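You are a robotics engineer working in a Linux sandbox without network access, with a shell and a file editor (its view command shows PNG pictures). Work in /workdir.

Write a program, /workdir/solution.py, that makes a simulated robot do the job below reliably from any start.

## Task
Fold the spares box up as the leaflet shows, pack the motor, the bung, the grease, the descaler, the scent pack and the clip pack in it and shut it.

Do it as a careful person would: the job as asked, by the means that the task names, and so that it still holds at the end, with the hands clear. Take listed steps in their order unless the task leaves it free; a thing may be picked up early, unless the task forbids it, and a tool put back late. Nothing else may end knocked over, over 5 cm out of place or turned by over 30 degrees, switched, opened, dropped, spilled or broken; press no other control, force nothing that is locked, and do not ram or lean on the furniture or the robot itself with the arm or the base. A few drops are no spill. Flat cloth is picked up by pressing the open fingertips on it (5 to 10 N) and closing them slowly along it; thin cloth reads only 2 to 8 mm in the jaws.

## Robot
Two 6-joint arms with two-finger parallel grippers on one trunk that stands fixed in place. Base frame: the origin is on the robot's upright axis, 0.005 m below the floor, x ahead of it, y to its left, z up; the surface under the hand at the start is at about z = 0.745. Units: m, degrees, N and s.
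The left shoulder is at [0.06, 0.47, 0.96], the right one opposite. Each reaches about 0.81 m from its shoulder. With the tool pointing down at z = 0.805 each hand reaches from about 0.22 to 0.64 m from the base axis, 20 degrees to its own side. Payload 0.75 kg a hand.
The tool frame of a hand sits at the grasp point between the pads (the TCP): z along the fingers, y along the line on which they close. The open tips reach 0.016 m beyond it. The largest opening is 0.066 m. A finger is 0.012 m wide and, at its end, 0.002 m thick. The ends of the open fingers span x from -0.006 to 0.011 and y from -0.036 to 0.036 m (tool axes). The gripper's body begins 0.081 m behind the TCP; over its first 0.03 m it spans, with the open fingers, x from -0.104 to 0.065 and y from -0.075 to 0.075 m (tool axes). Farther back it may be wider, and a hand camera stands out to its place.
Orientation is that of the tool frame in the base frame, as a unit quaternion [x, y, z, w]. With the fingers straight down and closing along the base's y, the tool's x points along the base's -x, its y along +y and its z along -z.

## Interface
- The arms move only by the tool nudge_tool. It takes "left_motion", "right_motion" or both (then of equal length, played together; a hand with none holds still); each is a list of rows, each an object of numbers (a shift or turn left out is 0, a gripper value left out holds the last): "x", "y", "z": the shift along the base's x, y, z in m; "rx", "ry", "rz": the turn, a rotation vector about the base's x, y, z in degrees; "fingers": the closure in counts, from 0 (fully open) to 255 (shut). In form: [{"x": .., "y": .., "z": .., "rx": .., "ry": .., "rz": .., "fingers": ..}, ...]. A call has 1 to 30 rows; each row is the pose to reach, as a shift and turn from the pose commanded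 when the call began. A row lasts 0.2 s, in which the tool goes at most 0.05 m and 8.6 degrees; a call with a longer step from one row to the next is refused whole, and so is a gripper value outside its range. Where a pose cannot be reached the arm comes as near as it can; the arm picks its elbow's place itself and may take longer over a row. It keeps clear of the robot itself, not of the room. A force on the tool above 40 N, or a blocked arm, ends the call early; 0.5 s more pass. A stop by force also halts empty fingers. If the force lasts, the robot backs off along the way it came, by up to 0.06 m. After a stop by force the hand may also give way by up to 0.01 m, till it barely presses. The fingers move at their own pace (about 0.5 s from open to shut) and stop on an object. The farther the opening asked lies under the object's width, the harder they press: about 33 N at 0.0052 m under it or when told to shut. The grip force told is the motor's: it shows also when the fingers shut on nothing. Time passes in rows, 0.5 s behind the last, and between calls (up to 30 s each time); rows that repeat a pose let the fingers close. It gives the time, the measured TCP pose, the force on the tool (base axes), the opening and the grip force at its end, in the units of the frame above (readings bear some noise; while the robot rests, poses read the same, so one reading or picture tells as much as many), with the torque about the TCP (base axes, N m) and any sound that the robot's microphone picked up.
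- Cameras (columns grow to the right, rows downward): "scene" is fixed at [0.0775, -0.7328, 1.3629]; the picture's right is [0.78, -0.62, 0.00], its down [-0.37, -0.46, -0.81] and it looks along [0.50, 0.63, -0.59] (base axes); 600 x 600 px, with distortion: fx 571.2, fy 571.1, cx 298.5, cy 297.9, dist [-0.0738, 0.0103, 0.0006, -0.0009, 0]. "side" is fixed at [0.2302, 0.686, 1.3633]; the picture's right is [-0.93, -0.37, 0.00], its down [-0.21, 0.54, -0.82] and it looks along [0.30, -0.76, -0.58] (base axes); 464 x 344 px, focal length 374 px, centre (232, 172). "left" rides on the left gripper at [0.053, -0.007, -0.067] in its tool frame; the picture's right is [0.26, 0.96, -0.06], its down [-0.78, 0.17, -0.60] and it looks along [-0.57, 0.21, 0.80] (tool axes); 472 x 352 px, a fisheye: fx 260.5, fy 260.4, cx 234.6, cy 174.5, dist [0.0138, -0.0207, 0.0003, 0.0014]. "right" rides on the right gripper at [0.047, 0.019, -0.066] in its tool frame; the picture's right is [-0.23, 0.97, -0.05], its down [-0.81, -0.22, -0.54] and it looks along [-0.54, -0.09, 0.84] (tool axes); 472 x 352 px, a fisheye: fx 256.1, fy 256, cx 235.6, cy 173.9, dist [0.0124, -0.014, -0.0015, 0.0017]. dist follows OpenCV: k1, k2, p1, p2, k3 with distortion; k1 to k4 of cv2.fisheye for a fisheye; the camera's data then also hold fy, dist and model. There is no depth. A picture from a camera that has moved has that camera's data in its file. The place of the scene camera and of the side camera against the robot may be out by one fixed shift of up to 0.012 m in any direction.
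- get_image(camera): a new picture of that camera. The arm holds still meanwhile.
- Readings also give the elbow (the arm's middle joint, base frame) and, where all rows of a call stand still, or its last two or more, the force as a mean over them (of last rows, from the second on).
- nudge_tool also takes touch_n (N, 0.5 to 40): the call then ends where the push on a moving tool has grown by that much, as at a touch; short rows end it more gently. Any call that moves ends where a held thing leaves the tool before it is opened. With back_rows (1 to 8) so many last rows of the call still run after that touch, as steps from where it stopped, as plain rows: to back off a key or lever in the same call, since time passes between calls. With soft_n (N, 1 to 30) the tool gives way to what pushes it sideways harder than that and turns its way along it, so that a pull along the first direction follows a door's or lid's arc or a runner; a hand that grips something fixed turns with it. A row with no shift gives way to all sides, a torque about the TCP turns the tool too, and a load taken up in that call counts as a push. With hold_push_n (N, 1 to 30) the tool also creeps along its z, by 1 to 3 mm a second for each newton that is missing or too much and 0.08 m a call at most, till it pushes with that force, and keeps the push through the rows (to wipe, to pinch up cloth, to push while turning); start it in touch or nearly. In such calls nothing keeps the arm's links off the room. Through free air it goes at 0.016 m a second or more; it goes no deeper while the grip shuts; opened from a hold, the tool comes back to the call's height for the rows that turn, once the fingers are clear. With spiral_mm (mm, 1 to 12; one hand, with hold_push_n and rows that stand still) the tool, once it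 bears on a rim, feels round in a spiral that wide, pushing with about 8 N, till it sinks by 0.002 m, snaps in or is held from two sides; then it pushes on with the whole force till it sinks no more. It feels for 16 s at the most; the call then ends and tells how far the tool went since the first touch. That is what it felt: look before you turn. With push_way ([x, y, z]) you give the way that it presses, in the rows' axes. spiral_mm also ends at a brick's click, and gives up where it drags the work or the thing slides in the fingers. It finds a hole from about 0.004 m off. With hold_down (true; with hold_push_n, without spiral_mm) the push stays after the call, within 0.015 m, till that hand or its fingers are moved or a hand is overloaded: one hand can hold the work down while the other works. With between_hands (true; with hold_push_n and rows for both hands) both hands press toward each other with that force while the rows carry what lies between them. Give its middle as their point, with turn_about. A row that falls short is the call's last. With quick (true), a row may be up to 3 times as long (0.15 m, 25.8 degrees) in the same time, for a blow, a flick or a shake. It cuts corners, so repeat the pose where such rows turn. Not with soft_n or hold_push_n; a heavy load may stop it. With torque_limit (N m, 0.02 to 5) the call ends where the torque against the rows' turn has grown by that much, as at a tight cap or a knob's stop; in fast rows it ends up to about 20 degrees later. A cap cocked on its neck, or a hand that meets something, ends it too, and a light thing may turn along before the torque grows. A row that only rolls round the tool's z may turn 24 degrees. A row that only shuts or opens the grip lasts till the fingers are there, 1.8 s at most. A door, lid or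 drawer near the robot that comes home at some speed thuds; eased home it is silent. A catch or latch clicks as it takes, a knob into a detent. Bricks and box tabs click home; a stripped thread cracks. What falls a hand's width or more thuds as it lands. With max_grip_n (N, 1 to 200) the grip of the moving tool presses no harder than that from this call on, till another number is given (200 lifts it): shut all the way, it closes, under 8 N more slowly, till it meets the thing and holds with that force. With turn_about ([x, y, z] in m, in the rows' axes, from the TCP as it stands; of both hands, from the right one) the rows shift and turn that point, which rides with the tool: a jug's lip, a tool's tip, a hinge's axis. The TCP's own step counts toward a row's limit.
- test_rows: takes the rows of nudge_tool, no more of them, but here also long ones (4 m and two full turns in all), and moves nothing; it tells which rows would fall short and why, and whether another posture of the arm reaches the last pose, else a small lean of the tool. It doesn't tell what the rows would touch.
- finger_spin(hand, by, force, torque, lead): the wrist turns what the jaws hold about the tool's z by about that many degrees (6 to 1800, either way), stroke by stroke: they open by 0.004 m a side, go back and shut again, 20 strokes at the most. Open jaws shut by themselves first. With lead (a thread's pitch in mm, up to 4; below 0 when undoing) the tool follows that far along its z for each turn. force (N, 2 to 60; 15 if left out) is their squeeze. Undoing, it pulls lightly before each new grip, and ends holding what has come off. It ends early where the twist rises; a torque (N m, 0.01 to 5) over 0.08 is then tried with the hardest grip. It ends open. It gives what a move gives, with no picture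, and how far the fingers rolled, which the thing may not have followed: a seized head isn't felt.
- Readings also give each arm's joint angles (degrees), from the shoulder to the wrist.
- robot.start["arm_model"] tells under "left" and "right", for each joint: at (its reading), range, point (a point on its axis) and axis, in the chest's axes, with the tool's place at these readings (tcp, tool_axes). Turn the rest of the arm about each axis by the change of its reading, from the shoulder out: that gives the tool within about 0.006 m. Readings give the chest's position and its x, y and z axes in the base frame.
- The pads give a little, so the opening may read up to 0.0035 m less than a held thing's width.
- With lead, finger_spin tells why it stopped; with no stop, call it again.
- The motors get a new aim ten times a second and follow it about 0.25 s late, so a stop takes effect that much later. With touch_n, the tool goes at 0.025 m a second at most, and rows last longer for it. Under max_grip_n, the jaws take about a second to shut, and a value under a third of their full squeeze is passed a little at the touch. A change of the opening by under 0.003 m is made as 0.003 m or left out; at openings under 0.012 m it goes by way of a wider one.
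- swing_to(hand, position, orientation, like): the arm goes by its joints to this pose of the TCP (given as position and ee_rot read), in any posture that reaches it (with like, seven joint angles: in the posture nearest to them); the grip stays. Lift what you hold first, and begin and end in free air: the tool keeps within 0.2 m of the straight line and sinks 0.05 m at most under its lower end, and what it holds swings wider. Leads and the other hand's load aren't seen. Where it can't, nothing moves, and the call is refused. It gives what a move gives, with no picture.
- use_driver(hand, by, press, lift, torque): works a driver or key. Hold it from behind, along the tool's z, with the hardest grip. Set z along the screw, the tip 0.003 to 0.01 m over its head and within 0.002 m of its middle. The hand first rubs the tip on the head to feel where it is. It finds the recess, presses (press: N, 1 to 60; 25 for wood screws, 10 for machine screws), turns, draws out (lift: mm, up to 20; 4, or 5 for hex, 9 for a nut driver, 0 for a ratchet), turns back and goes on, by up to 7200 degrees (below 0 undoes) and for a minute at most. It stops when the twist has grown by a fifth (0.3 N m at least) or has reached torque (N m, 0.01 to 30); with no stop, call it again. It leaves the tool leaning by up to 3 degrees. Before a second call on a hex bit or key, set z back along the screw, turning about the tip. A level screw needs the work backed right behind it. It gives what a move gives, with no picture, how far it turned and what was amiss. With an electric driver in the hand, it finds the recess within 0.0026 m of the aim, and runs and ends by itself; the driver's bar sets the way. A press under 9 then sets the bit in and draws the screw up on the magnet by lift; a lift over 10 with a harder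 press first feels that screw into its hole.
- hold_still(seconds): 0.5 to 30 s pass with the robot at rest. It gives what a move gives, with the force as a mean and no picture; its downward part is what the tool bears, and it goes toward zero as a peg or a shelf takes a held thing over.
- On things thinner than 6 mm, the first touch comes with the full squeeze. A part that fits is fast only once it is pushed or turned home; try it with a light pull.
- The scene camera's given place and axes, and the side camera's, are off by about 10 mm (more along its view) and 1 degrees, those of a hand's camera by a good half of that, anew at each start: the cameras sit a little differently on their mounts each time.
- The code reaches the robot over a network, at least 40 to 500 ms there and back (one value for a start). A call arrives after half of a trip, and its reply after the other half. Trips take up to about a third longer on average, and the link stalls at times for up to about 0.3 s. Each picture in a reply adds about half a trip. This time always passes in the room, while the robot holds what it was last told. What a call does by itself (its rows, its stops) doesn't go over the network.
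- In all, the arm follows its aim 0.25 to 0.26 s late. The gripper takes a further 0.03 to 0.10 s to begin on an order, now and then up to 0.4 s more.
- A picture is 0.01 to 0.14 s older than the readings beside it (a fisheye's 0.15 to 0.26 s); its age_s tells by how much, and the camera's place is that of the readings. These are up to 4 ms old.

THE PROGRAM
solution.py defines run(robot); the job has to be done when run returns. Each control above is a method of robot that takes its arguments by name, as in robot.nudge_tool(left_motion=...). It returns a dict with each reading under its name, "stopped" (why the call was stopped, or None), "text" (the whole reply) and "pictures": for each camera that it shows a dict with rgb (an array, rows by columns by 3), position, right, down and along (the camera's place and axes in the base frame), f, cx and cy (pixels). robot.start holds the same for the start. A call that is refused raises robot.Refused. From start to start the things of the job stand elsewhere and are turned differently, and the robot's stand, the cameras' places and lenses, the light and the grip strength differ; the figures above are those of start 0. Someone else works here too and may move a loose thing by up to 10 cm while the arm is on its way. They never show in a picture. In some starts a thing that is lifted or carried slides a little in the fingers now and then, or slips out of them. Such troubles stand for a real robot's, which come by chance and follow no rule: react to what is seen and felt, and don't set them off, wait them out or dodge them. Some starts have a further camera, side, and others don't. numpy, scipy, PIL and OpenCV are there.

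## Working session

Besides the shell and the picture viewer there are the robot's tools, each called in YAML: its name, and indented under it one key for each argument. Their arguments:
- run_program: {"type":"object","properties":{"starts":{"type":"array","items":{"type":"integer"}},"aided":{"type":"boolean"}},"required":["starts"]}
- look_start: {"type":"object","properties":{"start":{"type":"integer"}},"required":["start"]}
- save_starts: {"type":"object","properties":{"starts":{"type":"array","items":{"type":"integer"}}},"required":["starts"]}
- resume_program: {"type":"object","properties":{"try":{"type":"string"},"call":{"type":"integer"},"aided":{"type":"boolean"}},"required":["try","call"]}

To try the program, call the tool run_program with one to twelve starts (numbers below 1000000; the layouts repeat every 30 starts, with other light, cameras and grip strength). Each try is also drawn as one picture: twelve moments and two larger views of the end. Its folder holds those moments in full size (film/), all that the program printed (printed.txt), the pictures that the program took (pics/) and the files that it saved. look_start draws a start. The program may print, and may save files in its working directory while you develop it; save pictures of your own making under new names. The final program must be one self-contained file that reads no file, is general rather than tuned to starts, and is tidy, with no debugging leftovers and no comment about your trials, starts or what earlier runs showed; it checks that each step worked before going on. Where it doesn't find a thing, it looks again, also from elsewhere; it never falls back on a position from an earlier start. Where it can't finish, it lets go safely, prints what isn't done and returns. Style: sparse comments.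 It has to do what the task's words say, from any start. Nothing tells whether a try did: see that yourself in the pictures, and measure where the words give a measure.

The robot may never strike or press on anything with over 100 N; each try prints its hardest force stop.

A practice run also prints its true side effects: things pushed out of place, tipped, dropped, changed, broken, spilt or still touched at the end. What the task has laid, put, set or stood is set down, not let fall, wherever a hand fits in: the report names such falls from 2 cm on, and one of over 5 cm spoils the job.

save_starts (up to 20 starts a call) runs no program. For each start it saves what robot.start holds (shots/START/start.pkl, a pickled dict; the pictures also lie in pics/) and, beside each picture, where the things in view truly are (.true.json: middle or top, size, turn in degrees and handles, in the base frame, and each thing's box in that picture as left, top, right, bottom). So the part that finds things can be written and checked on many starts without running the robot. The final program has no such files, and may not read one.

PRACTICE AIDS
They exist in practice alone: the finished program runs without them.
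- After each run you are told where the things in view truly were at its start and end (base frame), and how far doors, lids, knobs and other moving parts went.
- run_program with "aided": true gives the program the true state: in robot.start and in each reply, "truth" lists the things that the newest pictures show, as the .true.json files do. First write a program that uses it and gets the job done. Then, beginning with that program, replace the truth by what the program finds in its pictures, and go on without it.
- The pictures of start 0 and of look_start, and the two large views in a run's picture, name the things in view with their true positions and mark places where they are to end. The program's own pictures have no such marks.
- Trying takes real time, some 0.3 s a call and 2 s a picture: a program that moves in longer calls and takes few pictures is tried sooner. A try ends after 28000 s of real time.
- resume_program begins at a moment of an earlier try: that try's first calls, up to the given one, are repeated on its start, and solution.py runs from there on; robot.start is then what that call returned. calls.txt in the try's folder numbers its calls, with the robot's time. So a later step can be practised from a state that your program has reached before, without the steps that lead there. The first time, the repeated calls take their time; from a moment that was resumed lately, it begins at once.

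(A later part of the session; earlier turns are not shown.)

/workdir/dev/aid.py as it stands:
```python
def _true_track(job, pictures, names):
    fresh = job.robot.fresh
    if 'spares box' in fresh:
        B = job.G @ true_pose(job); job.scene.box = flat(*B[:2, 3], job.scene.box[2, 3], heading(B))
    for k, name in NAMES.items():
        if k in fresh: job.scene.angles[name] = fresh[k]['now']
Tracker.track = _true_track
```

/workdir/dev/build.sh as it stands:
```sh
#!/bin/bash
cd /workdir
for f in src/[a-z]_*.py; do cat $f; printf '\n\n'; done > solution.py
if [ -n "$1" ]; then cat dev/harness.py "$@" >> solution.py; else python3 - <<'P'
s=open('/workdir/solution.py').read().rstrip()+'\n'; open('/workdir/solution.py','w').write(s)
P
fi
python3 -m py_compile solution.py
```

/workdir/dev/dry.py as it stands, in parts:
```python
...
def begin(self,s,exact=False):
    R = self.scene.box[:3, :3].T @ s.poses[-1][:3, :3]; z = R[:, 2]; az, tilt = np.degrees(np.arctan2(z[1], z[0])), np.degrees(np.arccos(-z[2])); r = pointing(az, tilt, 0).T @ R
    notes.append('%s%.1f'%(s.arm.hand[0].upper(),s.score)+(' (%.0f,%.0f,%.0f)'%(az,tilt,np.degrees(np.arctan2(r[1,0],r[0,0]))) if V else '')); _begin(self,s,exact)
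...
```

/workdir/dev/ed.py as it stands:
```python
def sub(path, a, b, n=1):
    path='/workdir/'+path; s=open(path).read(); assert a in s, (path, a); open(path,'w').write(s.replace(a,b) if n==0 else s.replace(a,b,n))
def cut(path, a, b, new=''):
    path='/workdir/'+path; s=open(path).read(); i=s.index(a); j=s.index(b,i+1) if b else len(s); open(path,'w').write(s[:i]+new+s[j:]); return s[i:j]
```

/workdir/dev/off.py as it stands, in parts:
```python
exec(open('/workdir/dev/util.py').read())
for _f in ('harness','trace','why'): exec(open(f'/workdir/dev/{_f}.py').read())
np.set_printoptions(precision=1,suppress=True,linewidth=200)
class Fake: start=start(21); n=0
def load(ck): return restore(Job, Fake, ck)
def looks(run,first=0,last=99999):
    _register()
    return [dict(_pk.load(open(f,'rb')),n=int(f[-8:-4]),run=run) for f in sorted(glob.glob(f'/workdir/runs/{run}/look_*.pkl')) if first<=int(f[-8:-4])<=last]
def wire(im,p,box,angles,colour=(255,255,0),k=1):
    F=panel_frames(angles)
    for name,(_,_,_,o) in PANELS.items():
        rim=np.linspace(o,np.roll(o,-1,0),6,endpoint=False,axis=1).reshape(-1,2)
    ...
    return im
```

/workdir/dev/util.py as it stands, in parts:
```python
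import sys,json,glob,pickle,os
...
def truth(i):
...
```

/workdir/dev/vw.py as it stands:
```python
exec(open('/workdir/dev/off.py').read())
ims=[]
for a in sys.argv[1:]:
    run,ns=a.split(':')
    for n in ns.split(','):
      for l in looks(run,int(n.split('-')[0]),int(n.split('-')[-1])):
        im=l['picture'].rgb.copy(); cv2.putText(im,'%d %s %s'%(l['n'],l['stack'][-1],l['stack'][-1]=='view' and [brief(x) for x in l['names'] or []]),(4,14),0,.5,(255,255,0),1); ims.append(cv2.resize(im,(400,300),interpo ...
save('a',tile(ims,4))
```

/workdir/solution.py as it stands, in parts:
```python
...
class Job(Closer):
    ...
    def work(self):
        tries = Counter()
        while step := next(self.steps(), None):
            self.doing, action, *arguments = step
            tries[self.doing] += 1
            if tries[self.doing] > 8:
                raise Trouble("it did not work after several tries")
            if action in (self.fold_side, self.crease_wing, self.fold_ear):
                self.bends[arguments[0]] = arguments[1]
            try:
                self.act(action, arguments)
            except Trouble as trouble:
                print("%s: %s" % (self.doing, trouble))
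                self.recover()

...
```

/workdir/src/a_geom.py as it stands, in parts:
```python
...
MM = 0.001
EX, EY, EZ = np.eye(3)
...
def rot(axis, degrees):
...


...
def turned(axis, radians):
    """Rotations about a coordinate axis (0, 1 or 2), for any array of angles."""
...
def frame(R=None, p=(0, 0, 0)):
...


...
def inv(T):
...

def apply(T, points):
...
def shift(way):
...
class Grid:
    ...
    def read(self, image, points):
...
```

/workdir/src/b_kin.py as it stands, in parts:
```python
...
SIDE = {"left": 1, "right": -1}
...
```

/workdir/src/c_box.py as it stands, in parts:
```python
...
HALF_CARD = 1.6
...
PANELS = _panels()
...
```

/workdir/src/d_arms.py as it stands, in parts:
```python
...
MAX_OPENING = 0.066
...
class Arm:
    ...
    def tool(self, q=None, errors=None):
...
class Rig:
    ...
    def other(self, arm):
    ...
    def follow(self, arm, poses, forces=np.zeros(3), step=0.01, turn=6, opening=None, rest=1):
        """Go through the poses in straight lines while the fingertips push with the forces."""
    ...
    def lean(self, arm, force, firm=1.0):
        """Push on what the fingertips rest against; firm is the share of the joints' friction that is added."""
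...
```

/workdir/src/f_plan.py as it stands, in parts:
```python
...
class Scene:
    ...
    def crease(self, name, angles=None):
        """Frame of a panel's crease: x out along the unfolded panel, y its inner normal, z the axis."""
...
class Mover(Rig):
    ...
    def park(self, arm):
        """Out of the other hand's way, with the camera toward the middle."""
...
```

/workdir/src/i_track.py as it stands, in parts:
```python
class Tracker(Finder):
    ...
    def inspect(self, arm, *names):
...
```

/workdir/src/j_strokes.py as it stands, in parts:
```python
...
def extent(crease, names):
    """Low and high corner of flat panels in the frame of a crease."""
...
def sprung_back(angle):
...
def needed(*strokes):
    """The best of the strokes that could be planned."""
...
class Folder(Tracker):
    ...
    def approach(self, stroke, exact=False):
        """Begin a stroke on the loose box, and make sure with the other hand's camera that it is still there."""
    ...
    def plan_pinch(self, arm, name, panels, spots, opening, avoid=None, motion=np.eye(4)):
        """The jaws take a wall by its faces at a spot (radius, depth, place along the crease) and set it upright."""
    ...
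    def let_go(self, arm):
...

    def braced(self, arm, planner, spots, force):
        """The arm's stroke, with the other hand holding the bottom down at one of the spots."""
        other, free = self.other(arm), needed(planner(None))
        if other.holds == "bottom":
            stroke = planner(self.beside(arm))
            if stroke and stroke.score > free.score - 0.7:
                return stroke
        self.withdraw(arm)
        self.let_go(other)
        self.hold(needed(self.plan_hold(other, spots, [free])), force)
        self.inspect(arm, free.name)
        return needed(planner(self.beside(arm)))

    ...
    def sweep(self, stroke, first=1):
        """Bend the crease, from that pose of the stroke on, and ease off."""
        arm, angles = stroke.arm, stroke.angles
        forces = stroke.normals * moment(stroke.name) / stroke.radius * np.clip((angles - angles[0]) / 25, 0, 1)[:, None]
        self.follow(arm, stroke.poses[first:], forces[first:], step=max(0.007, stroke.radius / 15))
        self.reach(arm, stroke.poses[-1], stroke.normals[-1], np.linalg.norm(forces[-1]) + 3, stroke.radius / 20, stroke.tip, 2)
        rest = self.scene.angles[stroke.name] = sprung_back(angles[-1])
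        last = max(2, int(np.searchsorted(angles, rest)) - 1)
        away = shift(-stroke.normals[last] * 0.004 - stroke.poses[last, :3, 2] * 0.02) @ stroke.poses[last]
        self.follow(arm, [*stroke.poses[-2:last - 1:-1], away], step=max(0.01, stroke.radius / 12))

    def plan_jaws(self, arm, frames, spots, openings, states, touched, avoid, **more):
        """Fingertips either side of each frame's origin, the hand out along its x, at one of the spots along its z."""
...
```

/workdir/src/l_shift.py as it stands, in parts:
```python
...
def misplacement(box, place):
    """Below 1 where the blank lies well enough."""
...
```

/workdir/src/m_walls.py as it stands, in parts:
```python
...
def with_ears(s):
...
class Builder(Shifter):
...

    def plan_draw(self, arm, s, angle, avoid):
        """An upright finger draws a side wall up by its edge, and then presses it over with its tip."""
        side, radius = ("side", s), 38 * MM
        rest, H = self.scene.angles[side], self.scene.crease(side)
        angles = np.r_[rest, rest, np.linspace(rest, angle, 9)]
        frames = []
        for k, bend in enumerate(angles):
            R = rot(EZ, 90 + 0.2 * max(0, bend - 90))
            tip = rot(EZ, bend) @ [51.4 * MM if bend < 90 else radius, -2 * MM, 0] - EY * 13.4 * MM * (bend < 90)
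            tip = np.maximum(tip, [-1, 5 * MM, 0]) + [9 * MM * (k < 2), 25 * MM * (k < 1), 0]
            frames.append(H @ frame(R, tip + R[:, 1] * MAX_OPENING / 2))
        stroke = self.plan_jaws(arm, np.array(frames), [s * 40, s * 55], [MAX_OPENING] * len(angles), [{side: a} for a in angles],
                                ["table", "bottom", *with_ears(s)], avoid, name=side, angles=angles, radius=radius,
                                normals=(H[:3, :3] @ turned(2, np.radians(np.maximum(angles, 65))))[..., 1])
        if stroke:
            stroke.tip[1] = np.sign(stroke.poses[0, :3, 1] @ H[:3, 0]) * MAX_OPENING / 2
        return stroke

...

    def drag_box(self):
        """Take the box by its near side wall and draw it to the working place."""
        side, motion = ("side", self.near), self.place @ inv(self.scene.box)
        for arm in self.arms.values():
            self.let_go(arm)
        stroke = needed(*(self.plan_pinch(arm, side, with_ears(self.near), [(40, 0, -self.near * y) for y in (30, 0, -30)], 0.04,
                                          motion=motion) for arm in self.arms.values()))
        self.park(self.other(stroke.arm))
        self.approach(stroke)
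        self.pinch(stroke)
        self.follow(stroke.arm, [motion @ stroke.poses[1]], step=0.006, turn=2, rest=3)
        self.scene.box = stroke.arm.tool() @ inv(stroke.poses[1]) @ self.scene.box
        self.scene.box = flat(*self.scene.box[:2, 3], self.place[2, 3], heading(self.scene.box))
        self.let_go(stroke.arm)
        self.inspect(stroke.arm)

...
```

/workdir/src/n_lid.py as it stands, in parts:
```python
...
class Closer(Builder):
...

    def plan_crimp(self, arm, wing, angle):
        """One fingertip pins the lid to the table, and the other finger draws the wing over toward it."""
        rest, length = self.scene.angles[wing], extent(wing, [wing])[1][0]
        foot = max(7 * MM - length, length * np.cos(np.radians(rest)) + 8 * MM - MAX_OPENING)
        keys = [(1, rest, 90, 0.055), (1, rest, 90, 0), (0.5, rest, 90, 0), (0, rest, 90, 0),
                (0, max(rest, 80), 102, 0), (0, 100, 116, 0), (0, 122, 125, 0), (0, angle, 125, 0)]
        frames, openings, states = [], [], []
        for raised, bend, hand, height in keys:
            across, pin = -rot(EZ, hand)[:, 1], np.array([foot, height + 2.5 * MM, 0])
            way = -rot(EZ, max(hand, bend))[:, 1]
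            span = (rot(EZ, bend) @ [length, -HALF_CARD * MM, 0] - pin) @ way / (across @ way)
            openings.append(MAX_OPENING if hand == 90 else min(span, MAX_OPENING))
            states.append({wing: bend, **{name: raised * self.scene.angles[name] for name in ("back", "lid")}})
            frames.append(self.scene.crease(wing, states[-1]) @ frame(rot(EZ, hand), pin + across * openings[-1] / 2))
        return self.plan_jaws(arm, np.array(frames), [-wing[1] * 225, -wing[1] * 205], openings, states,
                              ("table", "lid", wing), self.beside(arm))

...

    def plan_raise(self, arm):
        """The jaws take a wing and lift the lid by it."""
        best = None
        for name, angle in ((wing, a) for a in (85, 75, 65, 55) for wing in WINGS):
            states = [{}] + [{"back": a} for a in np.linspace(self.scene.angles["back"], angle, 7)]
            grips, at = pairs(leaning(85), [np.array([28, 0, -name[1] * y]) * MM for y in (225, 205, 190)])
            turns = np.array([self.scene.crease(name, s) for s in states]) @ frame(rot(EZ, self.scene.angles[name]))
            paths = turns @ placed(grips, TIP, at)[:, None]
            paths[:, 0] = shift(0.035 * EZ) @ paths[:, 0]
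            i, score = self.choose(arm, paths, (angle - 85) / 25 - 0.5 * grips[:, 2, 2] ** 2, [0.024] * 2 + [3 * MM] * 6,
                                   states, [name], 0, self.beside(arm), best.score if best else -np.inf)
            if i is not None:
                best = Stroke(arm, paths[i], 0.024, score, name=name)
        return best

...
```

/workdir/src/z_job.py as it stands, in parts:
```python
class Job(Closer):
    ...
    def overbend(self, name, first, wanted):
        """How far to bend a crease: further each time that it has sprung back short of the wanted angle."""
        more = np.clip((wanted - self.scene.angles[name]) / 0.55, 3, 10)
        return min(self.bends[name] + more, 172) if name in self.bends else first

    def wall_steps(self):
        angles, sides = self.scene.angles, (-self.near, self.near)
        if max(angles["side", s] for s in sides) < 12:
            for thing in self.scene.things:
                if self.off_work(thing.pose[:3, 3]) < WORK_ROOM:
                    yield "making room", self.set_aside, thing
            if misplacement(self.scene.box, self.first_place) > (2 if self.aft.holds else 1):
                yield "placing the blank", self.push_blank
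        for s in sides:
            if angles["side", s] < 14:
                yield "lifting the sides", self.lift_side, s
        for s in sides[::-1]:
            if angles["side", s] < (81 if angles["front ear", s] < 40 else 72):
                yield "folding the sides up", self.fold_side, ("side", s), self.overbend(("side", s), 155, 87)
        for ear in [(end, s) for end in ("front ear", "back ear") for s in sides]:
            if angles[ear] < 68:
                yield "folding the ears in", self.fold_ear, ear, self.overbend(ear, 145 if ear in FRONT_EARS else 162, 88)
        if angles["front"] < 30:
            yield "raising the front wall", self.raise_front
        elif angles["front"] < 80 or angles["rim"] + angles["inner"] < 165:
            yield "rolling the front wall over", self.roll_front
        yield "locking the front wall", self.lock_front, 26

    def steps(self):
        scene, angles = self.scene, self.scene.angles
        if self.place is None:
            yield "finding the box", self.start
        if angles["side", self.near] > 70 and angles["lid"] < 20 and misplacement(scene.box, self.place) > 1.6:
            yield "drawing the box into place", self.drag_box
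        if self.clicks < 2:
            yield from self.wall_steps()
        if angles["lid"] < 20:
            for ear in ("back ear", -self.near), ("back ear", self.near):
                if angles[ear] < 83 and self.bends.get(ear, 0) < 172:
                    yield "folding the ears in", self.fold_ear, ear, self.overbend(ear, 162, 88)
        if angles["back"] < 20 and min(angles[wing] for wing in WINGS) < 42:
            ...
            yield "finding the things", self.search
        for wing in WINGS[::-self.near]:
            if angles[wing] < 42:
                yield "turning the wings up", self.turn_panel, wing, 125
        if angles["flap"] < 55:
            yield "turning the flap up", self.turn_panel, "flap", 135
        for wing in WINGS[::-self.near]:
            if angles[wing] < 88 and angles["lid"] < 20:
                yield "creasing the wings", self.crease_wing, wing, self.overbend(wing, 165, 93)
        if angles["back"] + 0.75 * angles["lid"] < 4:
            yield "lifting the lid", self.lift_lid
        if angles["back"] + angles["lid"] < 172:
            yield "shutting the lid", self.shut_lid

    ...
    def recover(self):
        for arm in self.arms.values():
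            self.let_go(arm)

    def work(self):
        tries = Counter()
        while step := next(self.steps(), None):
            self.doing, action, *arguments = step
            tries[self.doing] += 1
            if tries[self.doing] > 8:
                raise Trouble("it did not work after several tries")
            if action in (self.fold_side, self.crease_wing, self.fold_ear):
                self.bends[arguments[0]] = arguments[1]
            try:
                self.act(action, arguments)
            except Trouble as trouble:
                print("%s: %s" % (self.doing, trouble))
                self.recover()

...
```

```bash
cd /workdir && cat runs/054_start5/printed.txt | cut -c1-200; cat runs/054_start14/printed.txt | cut -c1-200; cat dev/e12.py; grep -n "def " src_old2/j_strokes.py src_old2/m_walls.py 2>/dev/null | head -60
```

```text
#0 start  [442 -22 23]
#61 set_aside scent pack L-0.0 [442 -22 23]
#77 push_blank  L-0.1 [441 -39 21]
#85 push_blank  R-0.1 [407 7 5]
#94 push_blank  R-0.1 [406 13 4]
#102 push_blank  L-0.1 [397 -7 1]
#111 lift_side 1 L-0.8 R-0.0 [398 -7 2] FE+=19
#130 lift_side 1 R-1.0 [398 -7 2] S+=20 FE+=24
#140 lift_side -1 R-0.0 [398 -7 1] FE-=13
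#152 lift_side -1 R-0.5 [398 -6 1] S-=24
#163 fold_side S- 155 R-0.2 [400 -6 2] S-=76 BE-=-19
#172 fold_side S- 165 R-0.2 [408 -1 5]
#178 fold_side S- 172 R-0.2 [408 -1 5]
folding the sides up: stopped in row 3 (right hand): the force on the tool passed its limit at 40 N (the readings are from after the stop); the commanded pose is now the measured one
#186 fold_side S- 172 L-0.8 R-2.0 [453 13 16] S-=82 FE-=-16
#204 drag_box  L-0.0 [399 1 0]
#217 fold_side S+ 155 L-0.8 R-0.9 [388 3 -4] S+=54
#234 fold_side S+ 165 R-0.2 [383 2 -6] S+=58 FE+=21
#243 drag_box  L-0.0 [401 2 1]
#257 fold_side S+ 172 L-0.8 R-0.4 [398 0 -1] S+=61
#273 fold_side S+ 172 R-0.3 [396 -1 -2]
end call 282 sim 689.0
Traceback (most recent call last):
  File "solution.py", line 2304, in run
    experiment(r)
    ~~~~~~~~~~^^^
  File "solution.py", line 2424, in experiment
    def experiment(robot): go(robot, stop=['pack'], minutes=18)
                           ~~^^^^^^^^^^^^^^^^^^^^^^^^^^^^^^^^^^
  File "solution.py", line 2413, in go
    try: job.work()
         ~~~~~~~~^^
  File "solution.py", line 2256, in work
    raise Trouble("it did not work after several tries")
devstate.Trouble: it did not work after several tries

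real time 595
#0 start  [405 -15 -6]
#61 set_aside motor R-0.0 [405 -15 -6]
#80 push_blank  L-0.6 [400 -9 -2]
#90 lift_side 1 L-0.8 R-0.0 [401 -9 -2] FE+=16
#109 lift_side 1 R-0.7 [401 -9 -2] S+=24 FE+=18
#119 lift_side -1 R-0.0 [401 -8 -2] FE-=13(0)
#131 lift_side -1 R-0.5 [413 13 -18] FE-=0
#142 lift_side -1 R-0.1 [413 13 -18] FE-=11
#154 lift_side -1 R-0.8 [413 13 -18] S-=24 FE-=19
#165 fold_side S- 155 L-1.1 R-0.1 [421 10 -15] S-=55
#184 fold_side S- 165 R-0.1 [428 8 -12] S-=59
#193 fold_side S- 172 R-0.2 [435 8 -9] FE-=16
#202 fold_side S- 172 R-0.2 [443 9 -6] S-=63
#210 fold_side S- 172 R-0.3 [444 10 -5] S-=80 FE-=-2 BE-=-7
#219 drag_box  L-0.0 [399 1 -1]
#234 fold_side S- 172 L-0.8 R-0.1 [400 -0 -1] S-=86 BE-=-15
#249 fold_side S+ 155 R-0.7 [397 -3 -3] S+=57
#258 fold_side S+ 165 R-0.2 [394 -4 -5] S+=62 FE+=15
end call 267 sim 631.4
Traceback (most recent call last):
  File "solution.py", line 2304, in run
    experiment(r)
    ~~~~~~~~~~^^^
  File "solution.py", line 2424, in experiment
    def experiment(robot): go(robot, stop=['pack'], minutes=18)
                           ~~^^^^^^^^^^^^^^^^^^^^^^^^^^^^^^^^^^
  File "solution.py", line 2413, in go
    try: job.work()
         ~~~~~~~~^^
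  File "solution.py", line 2256, in work
    raise Trouble("it did not work after several tries")
devstate.Trouble: it did not work after several tries

real time 546
def experiment(robot):
    job, L, R = fix(restore(Folder, robot, '020_start21/ck_98.pkl'))
    group = lambda s: [('side', s), ('front ear', s), ('back ear', s)]
    pinch = lambda s, avoid=None: job.plan_pinch(R, ('side', s), group(s), [(42, s * 80)], [80, 88, 98, 110, 122], MAX_OPENING, avoid)
    plans = [pinch(s) for s in (1, -1)]
    job.hold(describe(job, job.plan_hold(L, [(0, 0), (0, 20), (0, 45), (0, 68)], plans)), 20)
    for s in (-1, 1):
        st = describe(job, job.plan_sweep(R, ('side', s), group(s), [(44, s * 30), (44, s * 60)], 92, job.standing(L)))
        job.sweep(st); job.ease_off(st)
        st = describe(job, pinch(s, job.standing(L)))
        H = job.scene.crease(('side', s)); way = lambda a: H[:3, :3] @ turned(2, np.radians(a))
        out = frame(None, -way(80)[:, 1] * 0.003)
        job.travel(R, out @ st.poses[0], MAX_OPENING, near=st.route[0])
        job.follow(R, out @ st.poses[1:2])
        job.follow(R, st.poses[1:2], opening=0, step=0.002, rest=3)
        show(job, 'pinched %.1f' % (R.opening / MM), ('right',))
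        F = moment(('side', s)) / 0.03
        job.follow(R, st.poses[3:], np.outer([0, 0, 0.4, 0.8], way(122)[:, 1] * F), turn=4)
        show(job, 'turned', ('right',))
        end = frame(None, (way(142) - way(122))[:, 0] * 0.028 + way(122)[:, 1] * 0.005) @ st.poses[-1]
        job.follow(R, [end], way(140)[:, 1] * F, opening=0.014, step=0.004)
        show(job, 'bent', ('right',))
        if s > 0: job.wait(30)
        job.follow(R, st.poses[-2:2:-1], opening=0.03)
        job.follow(R, [st.poses[3] @ frame(None, -0.04 * EZ)])
        show(job, 'free')
    for s, a in ((1, 130), (-1, 155)):
        n = ('front ear', s)
        st = describe(job, job.plan_sweep(R, n, [n], [(40, -s * 128), (32, -s * 128)], a, job.standing(L)))
        job.sweep(st)
        show(job, 'bent', ('right',))
        job.ease_off(st)
        show(job, 'free')
```

```bash
cd /workdir && cat > tmp/p.py <<'E'
exec(open('/workdir/dev/ed.py').read())
cut('src/n_lid.py','    def plan_crimp','    def plan_raise')
cut('src/m_walls.py','    def plan_draw','    def drag_box','''    def plan_draw(self, arm, side, angle, avoid):
        """An upright finger draws a side wall up by its edge."""
        rest, H, radius = self.scene.angles[side], self.scene.crease(side), 38 * MM
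        angles = np.r_[rest, rest, np.linspace(rest, angle, 7)]
        tips = [rot(EZ, bend) @ [51.4 * MM if bend < 90 else radius, -2 * MM, 0] - EY * 13.4 * MM * (bend < 90) for bend in angles]
        tips = np.maximum(tips, [-1, 5 * MM, 0]) - EX * MAX_OPENING / 2
        tips[:2] += np.array([(9, 25, 0), (9, 0, 0)]) * MM
        stroke = self.plan_jaws(arm, H @ frame(rot(EZ, 90), tips), [side[1] * 40, side[1] * 55], [MAX_OPENING] * len(angles),
                                [{side: a} for a in angles], ["table", "bottom", *with_ears(side[1])], avoid, name=side,
                                angles=angles, radius=radius,
                                normals=(H[:3, :3] @ turned(2, np.radians(np.maximum(angles, 65))))[..., 1])
        if stroke:
            stroke.tip[1] = np.sign(stroke.poses[0, :3, 1] @ H[:3, 0]) * MAX_OPENING / 2
        return stroke

    def draw_side(self, side):
        arm = self.fore
        stroke = self.braced(arm, lambda avoid: self.plan_draw(arm, side, 104, avoid), [(0, 25), (0, 45), (0, 68)], 22)
        self.begin(stroke, exact=True)
        self.sweep(stroke)
        self.inspect(arm, side)

    def plan_crimp(self, arm, name, angle):
        """One fingertip pins the card to the table, and the other finger draws a side wall or a wing over toward it."""
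        parent, rest, length = PANELS[name][0], self.scene.angles[name], extent(name, [name])[1][0]
        foot = max(7 * MM - length, length * np.cos(np.radians(rest)) + 8 * MM - MAX_OPENING)
        angle = min(angle, 131 - np.degrees(np.arcsin(0.8 * foot / length)))
        keys = [(1, rest, 90, 0.06), (1, rest, 90, 0), (0.5, rest, 90, 0), (0, rest, 90, 0),
                (0, max(rest, 80), 102, 0), (0, 100, 116, 0), (0, 122, 125, 0), (0, angle, 125, 0)]
        frames, openings, states = [], [], []
        for raised, bend, hand, height in keys:
            across, pin = -rot(EZ, hand)[:, 1], np.array([foot, height + 2.5 * MM, 0])
            way = -rot(EZ, max(hand, bend))[:, 1]
            span = (rot(EZ, bend) @ [length, -HALF_CARD * MM, 0] - pin) @ way / (across @ way)
            openings.append(MAX_OPENING if hand == 90 else min(span, MAX_OPENING))
            states.append({name: bend, **{n: raised * self.scene.angles[n] for n in ("back", "lid") if parent == "lid"}})
            frames.append(self.scene.crease(name, states[-1]) @ frame(rot(EZ, hand), pin + across * openings[-1] / 2))
        spots = -name[1] * np.array([225, 205] if parent == "lid" else [0, 25, -25, 50, -50])
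        return self.plan_jaws(arm, np.array(frames), spots, openings, states, ("table", parent, name), None)

    def crimp(self, name, angle):
        stroke = self.single_handed(lambda arm: self.plan_crimp(arm, name, angle))
        arm, poses, openings = stroke.arm, stroke.poses, stroke.openings
        self.follow(arm, poses[1:4], np.outer([0, -0.5, -2], EZ), rest=0)
        self.lean(arm, -16 * EZ, 0.5)
        self.follow(arm, poses[4:7], -16 * EZ, step=0.004, turn=3, opening=openings[4:7], rest=0)
        self.follow(arm, poses[7:], -16 * EZ, step=0.002, opening=openings[7:], rest=15)
        self.bends[name] = stroke.states[-1][name]
        self.scene.angles.update({**stroke.states[-1], name: sprung_back(self.bends[name])})
        self.follow(arm, [*poses[6:2:-1], shift(0.06 * EZ) @ poses[3]], np.outer([-12, -10, -6, 0, 0], EZ),
                    opening=[*openings[6:2:-1], MAX_OPENING])
        self.inspect(arm, *stroke.states[-1])

''')
sub('src/m_walls.py','''        for arm in self.arms.values():
            self.let_go(arm)
        stroke = needed(*(self.plan_pinch(arm, side, with_ears(self.near), [(40, 0, -self.near * y) for y in (30, 0, -30)], 0.04,
                                          motion=motion) for arm in self.arms.values()))
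        self.park(self.other(stroke.arm))
        self.approach(stroke)
''','''        spots = [(40, 0, -self.near * y) for y in (30, 0, -30)]
        stroke = self.single_handed(lambda arm: self.plan_pinch(arm, side, with_ears(self.near), spots, 0.04, motion=motion))
''')
sub('src/j_strokes.py','''    def braced(self''','''    def single_handed(self, planner):
        """Begin the stroke of the arm that is better placed for it, with the other arm out of the way."""
        for arm in self.arms.values():
            self.let_go(arm)
        stroke = needed(*map(planner, self.arms.values()))
        self.park(self.other(stroke.arm))
        self.approach(stroke)
        return stroke

    def braced(self''')
sub('src/j_strokes.py','''        rest = self.scene.angles[stroke.name] = sprung_back(angles[-1])
''','''        self.bends[stroke.name] = angles[-1]
        rest = self.scene.angles[stroke.name] = sprung_back(angles[-1])
''')
sub('src/z_job.py','''        return min(self.bends[name] + more, 172) if name in self.bends else first''','''        return np.clip(self.bends.get(name, 0) + more, first, 172)''')
sub('src/z_job.py','''            if angles["side", s] < (81 if angles["front ear", s] < 40 else 72):
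                yield "folding the sides up", self.fold_side, ("side", s), self.overbend(("side", s), 155, 87)
''','''            if angles["side", s] < 42:
                yield "drawing the sides up", self.draw_side, ("side", s)
        for s in sides:
            if angles["side", s] < (81 if angles["front ear", s] < 40 else 0):
                yield "creasing the sides", self.crimp, ("side", s), self.overbend(("side", s), 152, 87)
''')
sub('src/z_job.py','angles["side", self.near] > 70 and','angles["side", self.near] > 42 and')
sub('src/z_job.py','misplacement(scene.box, self.place) > 1.6','misplacement(scene.box, self.place) > (2.5 if self.aft.holds else 1.6)')
sub('src/z_job.py','self.crease_wing, wing','self.crimp, wing')
sub('src/z_job.py','''            if action in (self.fold_side, self.crease_wing, self.fold_ear):
                self.bends[arguments[0]] = arguments[1]
''','')
E
python3 tmp/p.py; grep -n "def misplacement" -A8 src/l_shift.py; (V=1 UNTIL="folding the ears in" python3 dev/dry.py 21:400,0,0 & UNTIL="folding the ears in" python3 dev/dry.py 2 7 17 ; wait)
```

```text
27:def misplacement(box, place):
28-    """Below 1 where the blank lies well enough."""
29-    turn = (heading(box) - heading(place) + 180) % 360 - 180
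30-    return np.sqrt((((box - place)[..., :2, 3] / [0.014, 0.025]) ** 2).sum(-1) + (turn / 4.5) ** 2)
31-
32-
33-def first_push(box, place, footing, room, barred):
34-    """The first of a few pushes that bring the blank to its place; footing and room are maps for fingertip and card."""
35-    rim = np.vstack([OUTLINE[0][::8], MASS_CENTRE])
== 21:400,0,0 x400/400 miss 0: lift_side1 L-0.8 (-74,50,45) R-0.0 (28,20,30) 0.4s
lift_side1 R-0.8 (79,60,-90) 0.2s
lift_side-1 R-0.0 (138,20,135) 0.1s
lift_side-1 R-0.5 (90,60,90) 0.2s
draw_side(side,-1) R-0.1 (90,10,180) 0.1s
draw_side(side,1) R-0.6 (90,30,-180) 0.1s
== 2 x405/400 miss 6: push>3 R-2.0; crimp(side,1) L-1.1 (-25,38,70) 0.1s
crimp(side,-1) L-0.5 (-141,42,121) 0.2s
| 1 s cpu, 208 s sim
| 3 s cpu, 273 s sim
== 7 x400/400 miss 7: | 4 s cpu, 330 s sim
== 17 x400/400 miss 10: push>5 L-1.6; | 3 s cpu, 304 s sim
```

```bash
cd /workdir && echo "def experiment(robot): go(robot, minutes=25)" > dev/x.py && dev/build.sh dev/trace.py dev/aid.py dev/x.py && sed -i 's/if tries\[self.doing\] > 8/if tries[self.doing] > 7/' solution.py
```

```text
(no output)
```

run_program:
  starts: [21,7]
  aided: true

```text
start 21: the program ran to its end; ended at 1167 s after 384 calls; force stops 0; side effects: spares left side is still touched; picture: runs/055_start21/film.png
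truly, at the start (base frame, m): spares box middle [0.398, 0.012, 0.747], turned -2.0 degrees; motor middle [0.555, 0.48, 0.76], turned 17.0 degrees; spares box inside top [0.398, 0.013, 0.748], turned -2.0 degrees; bung middle [0.4, 0.423, 0.756], turned 64.0 degrees; grease middle [0.532, -0.232, 0.756], turned 166.0 degrees; descaler middle [0.581, 0.314, 0.757], turned 69.0 degrees; scent pack middle [0.711, -0.208, 0.758], turned 161.0 degrees; clip pack middle [0.424, -0.312, 0.754], turned -153.0 degrees; spares box wall top middle [0.392, -0.124, 0.747], turned to -0.0 degrees (shut 90.0, open 0.0); spares box front wall middle [0.393, -0.096, 0.747], turned to -0.0 degrees (shut 90.0, open 0.0); spares box left front ear middle [0.277, -0.091, 0.747], turned to -0.0 degrees (shut 90.0, open 0.0); spares box inner wall middle [0.391, -0.153, 0.747], turned to -0.0 degrees (shut 90.0, open 0.0); spares box left side middle [0.28, 0.016, 0.747], turned to -0.0 degrees (shut 90.0, open 0.0); spares box left back ear middle [0.285, 0.123, 0.747], turned to 0.0 degrees (shut 90.0, open 0.0); spares box left lid wing middle [0.299, 0.228, 0.747], turned to 0.0 degrees (shut 90.0, open 0.0); spares box right front ear middle [0.51, -0.1, 0.747], turned to -0.0 degrees (shut 90.0, open 0.0)
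truly, at the end (base frame, m): spares box middle [0.414, 0.017, 0.747], turned 0.0 degrees; motor middle [0.555, 0.48, 0.76], turned 17.0 degrees; spares box inside top [0.414, 0.019, 0.748], turned 0.0 degrees; bung middle [0.4, 0.423, 0.756], turned 64.0 degrees; grease middle [0.499, -0.392, 0.756], turned -179.0 degrees; descaler middle [0.473, 0.543, 0.757], turned -170.0 degrees; scent pack middle [0.711, -0.208, 0.758], turned 161.0 degrees; clip pack middle [0.472, -0.258, 0.754], turned -151.0 degrees; spares box left side middle [0.321, 0.018, 0.772], turned to 87.2 degrees (shut 90.0, open 0.0); spares box left back ear middle [0.35, 0.099, 0.774], turned to 83.6 degrees (shut 90.0, open 0.0); spares box inner wall middle [0.414, -0.097, 0.794], turned to 47.1 degrees (shut 90.0, open 0.0); spares box left front ear middle [0.35, -0.064, 0.774], turned to 83.6 degrees (shut 90.0, open 0.0); spares box back wall middle [0.415, 0.125, 0.747], turned to 0.0 degrees (shut 90.0, open 0.0); spares box wall top middle [0.414, -0.112, 0.77], turned to 56.6 degrees (shut 90.0, open 0.0); spares box front wall middle [0.414, -0.088, 0.757], turned to 23.2 degrees (shut 90.0, open 0.0); spares box right front ear middle [0.481, -0.067, 0.776], turned to 78.1 degrees (shut 90.0, open 0.0)
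truly, parts that move: spares box wall top turns from 90 (shut) to 0 (open) degrees: -0 at the start, -0 to 97.7 on the way, 56.6 at the end; spares box front wall turns from 90 (shut) to 0 (open) degrees: -0 at the start, -8.1 to 90.6 on the way, 23.2 at the end; spares box left front ear turns from 90 (shut) to 0 (open) degrees: -0 at the start, -26.5 to 149.2 on the way, 83.6 at the end; spares box inner wall turns from 90 (shut) to 0 (open) degrees: -0 at the start, -0 to 86.1 on the way, 47.1 at the end; spares box left side turns from 90 (shut) to 0 (open) degrees: -0 at the start, -0 to 147.9 on the way, 87.2 at the end; spares box left back ear turns from 90 (shut) to 0 (open) degrees: 0 at the start, -26.7 to 159.1 on the way, 83.6 at the end; spares box left lid wing turns from 90 (shut) to 0 (open) degrees: 0 at the start, 0 to 0.5 on the way, 0.5 at the end; spares box right front ear turns from 90 (shut) to 0 (open) degrees: -0 at the start, -18.4 to 142.1 on the way, 78.1 at the end
#0 start  [398 5 -3]
#63 set_aside grease R-0.0 [398 5 -3]
#83 set_aside descaler L-0.1 [398 5 -3]
#102 push_blank  R-0.1 [409 5 0]
#111 lift_side 1 L-0.8 R-0.0 [410 4 0] FE+=15
#130 lift_side 1 R-0.8 [411 4 0] S+=22 FE+=20
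#137 lift_side -1 R-0.0 [411 4 0] FE-=11
#149 lift_side -1 R-0.5 [412 4 0] S-=23 FE-=15
#160 draw_side S- R-0.0 [412 4 0] S-=55
#170 draw_side S+ R-1.0 [410 3 -1] S+=54
#180 crimp S+ 152 L-1.5 [403 5 -1] S+=74 FE+=8
#193 crimp S+ 162 L-0.8 [399 6 -1] S+=84 FE+=-2 BE+=-5
#202 crimp S- 152 L-0.4 [407 5 -1] S-=78 FE-=2
#212 crimp S- 162 L-0.6 [413 6 -1] S-=86 FE-=-7 BE-=-10
#221 fold_ear FE+ 145 L-0.8 R-0.2 [413 6 -1] S+=78 FE+=78
#234 fold_ear FE- 145 R-0.3 [413 6 -1] S-=82 FE-=84
#241 fold_ear BE+ 162 R-0.9 L-0.2 [413 6 -1] S+=73 BE+=89
#257 fold_ear BE- 162 L-0.3 [413 6 -1] S-=77 BE-=89(-10)
#262 raise_front  L-0.5 R-0.8 [413 6 -2] front=42 S-=87 BE-=84
#279 roll_front  R-0.2 [411 7 -1] front=52 rim=57 inner=47 S+=89(73) FE+=83
#296 roll_front  R-0.2 [413 11 -1] front=90(52) FE+=78
#312 roll_front  R-0.2 [412 8 -1] front=23 rim=80(57)
#328 raise_front  R-0.1 [413 9 -1] rim=57
#340 raise_front  R-0.1 [413 8 -2]
#349 raise_front  R-0.1 [411 10 -1]
#359 raise_front  R-0.1 [411 9 -1]
#368 raise_front  R-0.1 [413 10 -2]
#376 raise_front  R-0.1 [414 10 -1]
end call 384 sim 1165.6
Traceback (most recent call last):
  File "solution.py", line 2308, in run
    experiment(r)
    ~~~~~~~~~~^^^
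  File "solution.py", line 2428, in experiment
    def experiment(robot): go(robot, minutes=25)
                           ~~^^^^^^^^^^^^^^^^^^^
  File "solution.py", line 2417, in go
    try: job.work()
         ~~~~~~~~^^
  File "solution.py", line 2262, in work
    raise Trouble("it did not work after several tries")
devstate.Trouble: it did not work after several tries

real time 1183

start 7: the program ran to its end; ended at 605 s after 225 calls; force stops 0; side effects: none; picture: runs/055_start7/film.png
truly, at the start (base frame, m): spares box middle [0.439, 0.125, 0.738], turned -160.0 degrees; motor middle [0.368, -0.149, 0.753], turned -162.0 degrees; spares box inside top [0.439, 0.124, 0.74], turned -160.0 degrees; bung middle [0.561, 0.364, 0.748], turned 156.0 degrees; grease middle [0.292, 0.389, 0.748], turned -93.0 degrees; descaler middle [0.625, -0.367, 0.747], turned -46.0 degrees; scent pack middle [0.382, -0.268, 0.749], turned -18.0 degrees; clip pack middle [0.537, 0.473, 0.745], turned 51.0 degrees; spares box front wall middle [0.402, 0.226, 0.738], turned to -0.0 degrees (shut 90.0, open 0.0); spares box wall top middle [0.393, 0.253, 0.738], turned to -0.0 degrees (shut 90.0, open 0.0); spares box inner wall middle [0.383, 0.28, 0.738], turned to -0.0 degrees (shut 90.0, open 0.0); spares box right front ear middle [0.292, 0.187, 0.738], turned to -0.0 degrees (shut 90.0, open 0.0); spares box left front ear middle [0.513, 0.266, 0.738], turned to -0.0 degrees (shut 90.0, open 0.0); spares box right lid wing middle [0.41, -0.111, 0.738], turned to 0.0 degrees (shut 90.0, open 0.0); spares box right back ear middle [0.365, -0.015, 0.738], turned to 0.0 degrees (shut 90.0, open 0.0); spares box right side middle [0.328, 0.086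, 0.738], turned to 0.0 degrees (shut 90.0, open 0.0)
truly, at the end (base frame, m): spares box middle [0.38, -0.005, 0.738], turned -172.0 degrees; motor middle [0.475, -0.433, 0.753], turned -158.0 degrees; spares box inside top [0.38, -0.007, 0.74], turned -172.0 degrees; bung middle [0.561, 0.364, 0.748], turned 156.0 degrees; grease middle [0.292, 0.389, 0.748], turned -93.0 degrees; descaler middle [0.625, -0.367, 0.747], turned -46.0 degrees; scent pack middle [0.475, -0.557, 0.749], turned -12.0 degrees; clip pack middle [0.537, 0.473, 0.745], turned 51.0 degrees; spares box left side middle [0.483, 0.009, 0.761], turned to 61.1 degrees (shut 90.0, open 0.0); spares box left front ear middle [0.461, 0.114, 0.764], turned to 15.6 degrees (shut 90.0, open 0.0); spares box left back ear middle [0.498, -0.096, 0.76], turned to 0.0 degrees (shut 90.0, open 0.0); spares box front wall middle [0.365, 0.101, 0.738], turned to 0.0 degrees (shut 90.0, open 0.0); spares box back wall middle [0.395, -0.112, 0.738], turned to -0.0 degrees (shut 90.0, open 0.0); spares box wall top middle [0.361, 0.129, 0.738], turned to 0.5 degrees (shut 90.0, open 0.0); spares box inner wall middle [0.357, 0.158, 0.739], turned to 0.4 degrees (shut 90.0, open 0.0); spares box right side middle [0.273, -0.021, 0.758], turned to 49.2 degrees (shut 90.0, open 0.0)
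truly, parts that move: spares box front wall turns from 90 (shut) to 0 (open) degrees: -0 at the start, -4.1 to 0.1 on the way, 0 at the end; spares box wall top turns from 90 (shut) to 0 (open) degrees: -0 at the start, -0 to 2.7 on the way, 0.5 at the end; spares box inner wall turns from 90 (shut) to 0 (open) degrees: -0 at the start, -0 to 0.4 on the way, 0.4 at the end; spares box right front ear turns from 90 (shut) to 0 (open) degrees: -0 at the start, -0 to 27.1 on the way, 12 at the end; spares box left front ear turns from 90 (shut) to 0 (open) degrees: -0 at the start, -0 to 40 on the way, 15.6 at the end; spares box right lid wing turns from 90 (shut) to 0 (open) degrees: 0 at the start, 0 to 0 on the way, 0 at the end; spares box right back ear turns from 90 (shut) to 0 (open) degrees: 0 at the start, 0 to 0 on the way, 0 at the end; spares box right side turns from 90 (shut) to 0 (open) degrees: 0 at the start, 0 to 98.4 on the way, 49.2 at the end
#0 start  [442 130 -160]
#64 set_aside motor R-0.0 [442 130 -160]
#83 set_aside scent pack R-0.0 [442 130 -160]
#101 push_blank  L-0.1 [452 8 -178]
#110 push_blank  R-1.3 [431 8 -179]
#120 push_blank  R-1.4 [406 10 -179]
#129 lift_side -1 R-0.8 L-0.0 [406 9 -179] FE-=13
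#148 lift_side -1 L-0.8 [406 9 -179] S-=24 FE-=18
#159 lift_side 1 L-0.0 [405 6 -178]
#171 lift_side 1 L-0.0 [405 4 -177] FE+=9
#183 lift_side 1 L-0.5 [405 4 -177] S+=24 FE+=12
#193 draw_side S+ L-0.1 [405 4 -177] S+=50
#201 draw_side S- L-0.6 [403 4 -176] S-=52
#210 crimp S- 152 L-1.0 [383 -0 -172] S-=61 FE-=16
#225 drag_box  [383 -0 -172]
drawing the box into place: there is no room for the hand
#225 drag_box  [383 -0 -172]
drawing the box into place: there is no room for the hand
#225 drag_box  [383 -0 -172]
drawing the box into place: there is no room for the hand
#225 drag_box  [383 -0 -172]
drawing the box into place: there is no room for the hand
#225 drag_box  [383 -0 -172]
drawing the box into place: there is no room for the hand
#225 drag_box  [383 -0 -172]
drawing the box into place: there is no room for the hand
#225 drag_box  [383 -0 -172]
drawing the box into place: there is no room for the hand
end call 225 sim 604.2
Traceback (most recent call last):
  File "solution.py", line 2308, in run
    experiment(r)
    ~~~~~~~~~~^^^
  File "solution.py", line 2428, in experiment
    def experiment(robot): go(robot, minutes=25)
                           ~~^^^^^^^^^^^^^^^^^^^
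  File "solution.py", line 2417, in go
    try: job.work()
         ~~~~~~~~^^
  File "solution.py", line 2262, in work
    raise Trouble("it did not work after several tries")
devstate.Trouble: it did not work after several tries

real time 461
```

```bash
cd /workdir && python3 dev/vw.py 055_start21:179-330 && cp tmp/a.png tmp/b.png; python3 - <<'E'
exec(open('/workdir/dev/off.py').read())
for run,ck,a,b in (('055_start7','ck_210',210,225),('055_start21','ck_180',180,221)):
    job=load(run+'/'+ck+'.pkl'); log=_pk.load(open(f'runs/{run}/log.pkl','rb'))
    for i in range(a+1,b+1):
        n,kw,r=log[i]
        if n!='nudge_tool': print(i,n); continue
        for h in SIDE:
            if h+'_motion' in kw:
                arm=job.arms[h]; arm.read(r); T=inv(job.scene.box)@arm.tool()
                tips=[apply(T,[.003,s*arm.opening/2,.016])/MM for s in (-1,1)]
                print(i,h,len(kw[h+'_motion']),*tips,'open %.1f grip %.1f'%(arm.opening/MM,r[h+'_gripper_force']),arm.force)
E
```

```text
211 right 6 [-15.8  11.2   7.2] [-15.8  11.2   7.2] open 0.0 grip 25.7 [-1.  -0.4  1.5]
212 right 2 [-17.1  11.8  21.6] [-17.1  11.8  21.6] open 0.0 grip 25.5 [ 6.1  4.4 -6. ]
213 right 24 [ 59.1 396.8 216.2] [119.5 369.7 215.9] open 66.1 grip 0.0 [5.5 2.3 0.2]
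214 left 30 [-64.6 -38.1  68.9] [-130.   -44.9   67.4] open 65.8 grip 0.1 [-10.2   8.8   0.5]
215 left 3 [-65.2 -42.7  65.5] [-131.   -42.2   66.1] open 65.8 grip 0.2 [-9.7  8.3  0.9]
216 get_image
217 left 9 [-65.  -44.2   3.3] [-130.8  -43.6    4. ] open 65.8 grip 0.0 [-7.9  6.   4.7]
218 left 4 [-65.4 -44.1   2.9] [-130.9  -43.7    3.7] open 65.5 grip 0.1 [-1.8  2.  14.3]
219 left 13 [-69.  -50.2   4.3] [-89.2 -50.8  18.6] open 24.8 grip 1.5 [ 3.4 -1.  10.2]
220 left 21 [-71.6 -49.6   6.1] [-82.6 -49.8  14. ] open 13.6 grip 2.8 [-1.3  3.7 22.6]
221 left 13 [-71.2 -49.7   6.3] [-82.2 -50.   14.1] open 13.6 grip 2.8 [ 5.5 -5.8  3. ]
221 right 13 [ 59.9 396.6 216.4] [120.2 369.5 216.1] open 66.1 grip 0.1 [3.4 0.9 1.2]
222 left 10 [-71.3 -49.9   5.6] [-82.4 -50.2  13.5] open 13.6 grip 2.1 [-2.7  5.  18.8]
222 right 10 [ 61.  396.6 216. ] [121.3 369.6 216. ] open 66.1 grip 0.0 [4.8 2.  0.3]
223 left 17 [-71.3 -46.2  67.6] [-136.8  -46.7   68.3] open 65.5 grip 0.0 [ 3.4 -1.3 -3.6]
224 left 17 [-62.7 -49.  157.7] [-79.4  14.4 159.1] open 65.5 grip 0.0 [ 5.6 -7.9 -1.9]
225 get_image
181 left 6 [ 8.6 13.   5.9] [ 8.6 13.   5.9] open 0.0 grip 18.6 [-1.   0.1  0.9]
182 left 2 [10.  13.4 21.5] [10.  13.4 21.5] open 0.0 grip 18.9 [ 6.8 -4.7 -5.8]
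183 right 30 [ -21.4 -380.4  206.2] [ -78.6 -347.8  207.4] open 65.9 grip 0.0 [ 5.5  2.8 -0.1]
184 right 4 [ -34.5 -395.1  205.9] [ -96.9 -373.9  205.8] open 65.9 grip 0.1 [5.5 3.  0.1]
185 left 15 [64.2 46.4 62.8] [130.1  46.4  62.9] open 65.9 grip 0.0 [-0.1 -0.1  2.6]
186 get_image
187 left 8 [66.4 43.3  3.6] [132.3  43.2   4.2] open 65.9 grip 0.1 [-8.6  8.   5. ]
188 left 4 [65.8 43.8  3.4] [131.7  44.1   3.6] open 65.9 grip 0.0 [ 4.9 -3.4 15.7]
189 left 14 [63.7 50.   4.7] [85.  50.6 19.5] open 25.9 grip 2.5 [-0.5  0.3 14.1]
190 left 20 [67.7 49.8  4.2] [79.8 50.  12.8] open 14.8 grip 3.5 [-1.5  2.5 19.1]
191 left 17 [66.9 45.4 65.6] [132.8  45.5  65.9] open 65.9 grip 0.0 [ 1.1 -0.8 -3.6]
192 left 17 [ 45.2  47.5 165.8] [ 67.3 -14.6 166.7] open 65.9 grip 0.1 [ 1.  -1.5 -3.6]
193 get_image
194 left 17 [42.4 48.1 61.3] [108.3  48.6  61.4] open 65.9 grip 0.0 [-1.4  1.1  1.9]
195 get_image
196 left 8 [41.3 47.5  3. ] [106.8  47.5   3.5] open 65.5 grip 0.0 [-4.1  5.8  5.4]
197 left 4 [41.  47.8  3. ] [106.9  48.1   3.4] open 65.9 grip 0.0 [ 3.1 -3.7 15.8]
198 left 13 [40.1 49.8  3.8] [72.3 50.5 26.1] open 39.2 grip 0.0 [ 2.5 -1.5 10.5]
199 left 22 [48.7 50.6  6. ] [63.6 50.8 16.8] open 18.4 grip 6.1 [ 5.9 -3.3 17.7]
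200 left 16 [44.9 47.9 66.5] [110.8  48.7  67. ] open 65.9 grip 0.0 [ 0.6 -0.4 -4.7]
201 left 16 [ 35.9  49.  165.1] [ 58.  -13.1 166. ] open 65.9 grip 0.0 [ 1.3 -1.9 -3.8]
202 get_image
203 left 30 [-71.6 -28.8  87.3] [-69.3  34.8  70.2] open 65.9 grip 0.1 [ 5.8 -8.8 -1.8]
204 left 17 [-73.1  22.6  63.4] [-139.    22.5   63.6] open 65.9 grip 0.1 [ 4.2 -6.6 -3.9]
205 get_image
206 left 8 [-75.4  22.9   3.6] [-141.3   23.3    3.4] open 65.9 grip 0.0 [ 0.8 -0.3  6. ]
207 left 4 [-75.2  22.9   3.4] [-141.1   24.     3. ] open 65.9 grip 0.0 [-0.3  1.  16.4]
208 left 14 [-71.3  19.6   5.6] [-92.7  19.8  20.1] open 25.9 grip 0.2 [-9.2  8.4 23.4]
209 left 19 [-71.5  19.4   4.3] [-85.8  19.4  14.2] open 17.3 grip 6.4 [-9.4  9.2 23.4]
210 left 17 [-73.9  22.1  65.2] [-139.8   22.4   65. ] open 65.9 grip 0.0 [ 0.9  0.8 -4.8]
211 left 8 [-61.8  -6.8 175.5] [-124.2    6.4  159. ] open 65.9 grip 0.0 [-0.  -0.  -4.3]
212 get_image
213 left 8 [-48.   23.9  63.6] [-113.9   23.8   63.8] open 65.9 grip 0.1 [ 0.7 -1.4  2.8]
214 get_image
215 left 8 [-47.6  20.4   4.5] [-113.5   20.7    4. ] open 65.9 grip 0.1 [-2.7  4.6  3.4]
216 left 4 [-48.   20.3   4. ] [-113.5   21.6    3.6] open 65.5 grip 0.1 [-3.1  4.4 18.6]
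217 left 14 [-46.3  20.3   4.6] [-79.6  20.2  27.4] open 40.3 grip 0.0 [-10.8  10.9  23.8]
218 left 21 [-48.4  16.9   6.9] [-64.3  17.   18. ] open 19.4 grip 8.6 [-8.8  7.5 25.3]
219 left 17 [-50.5  21.1  66.4] [-114.6   21.5   66.5] open 64.1 grip 0.1 [ 0.   0.6 -4.6]
220 left 8 [-33.2   3.9 171.4] [-96.7   1.7 163.1] open 64.1 grip 0.0 [ 0.4  0.5 -4.3]
221 get_image
```

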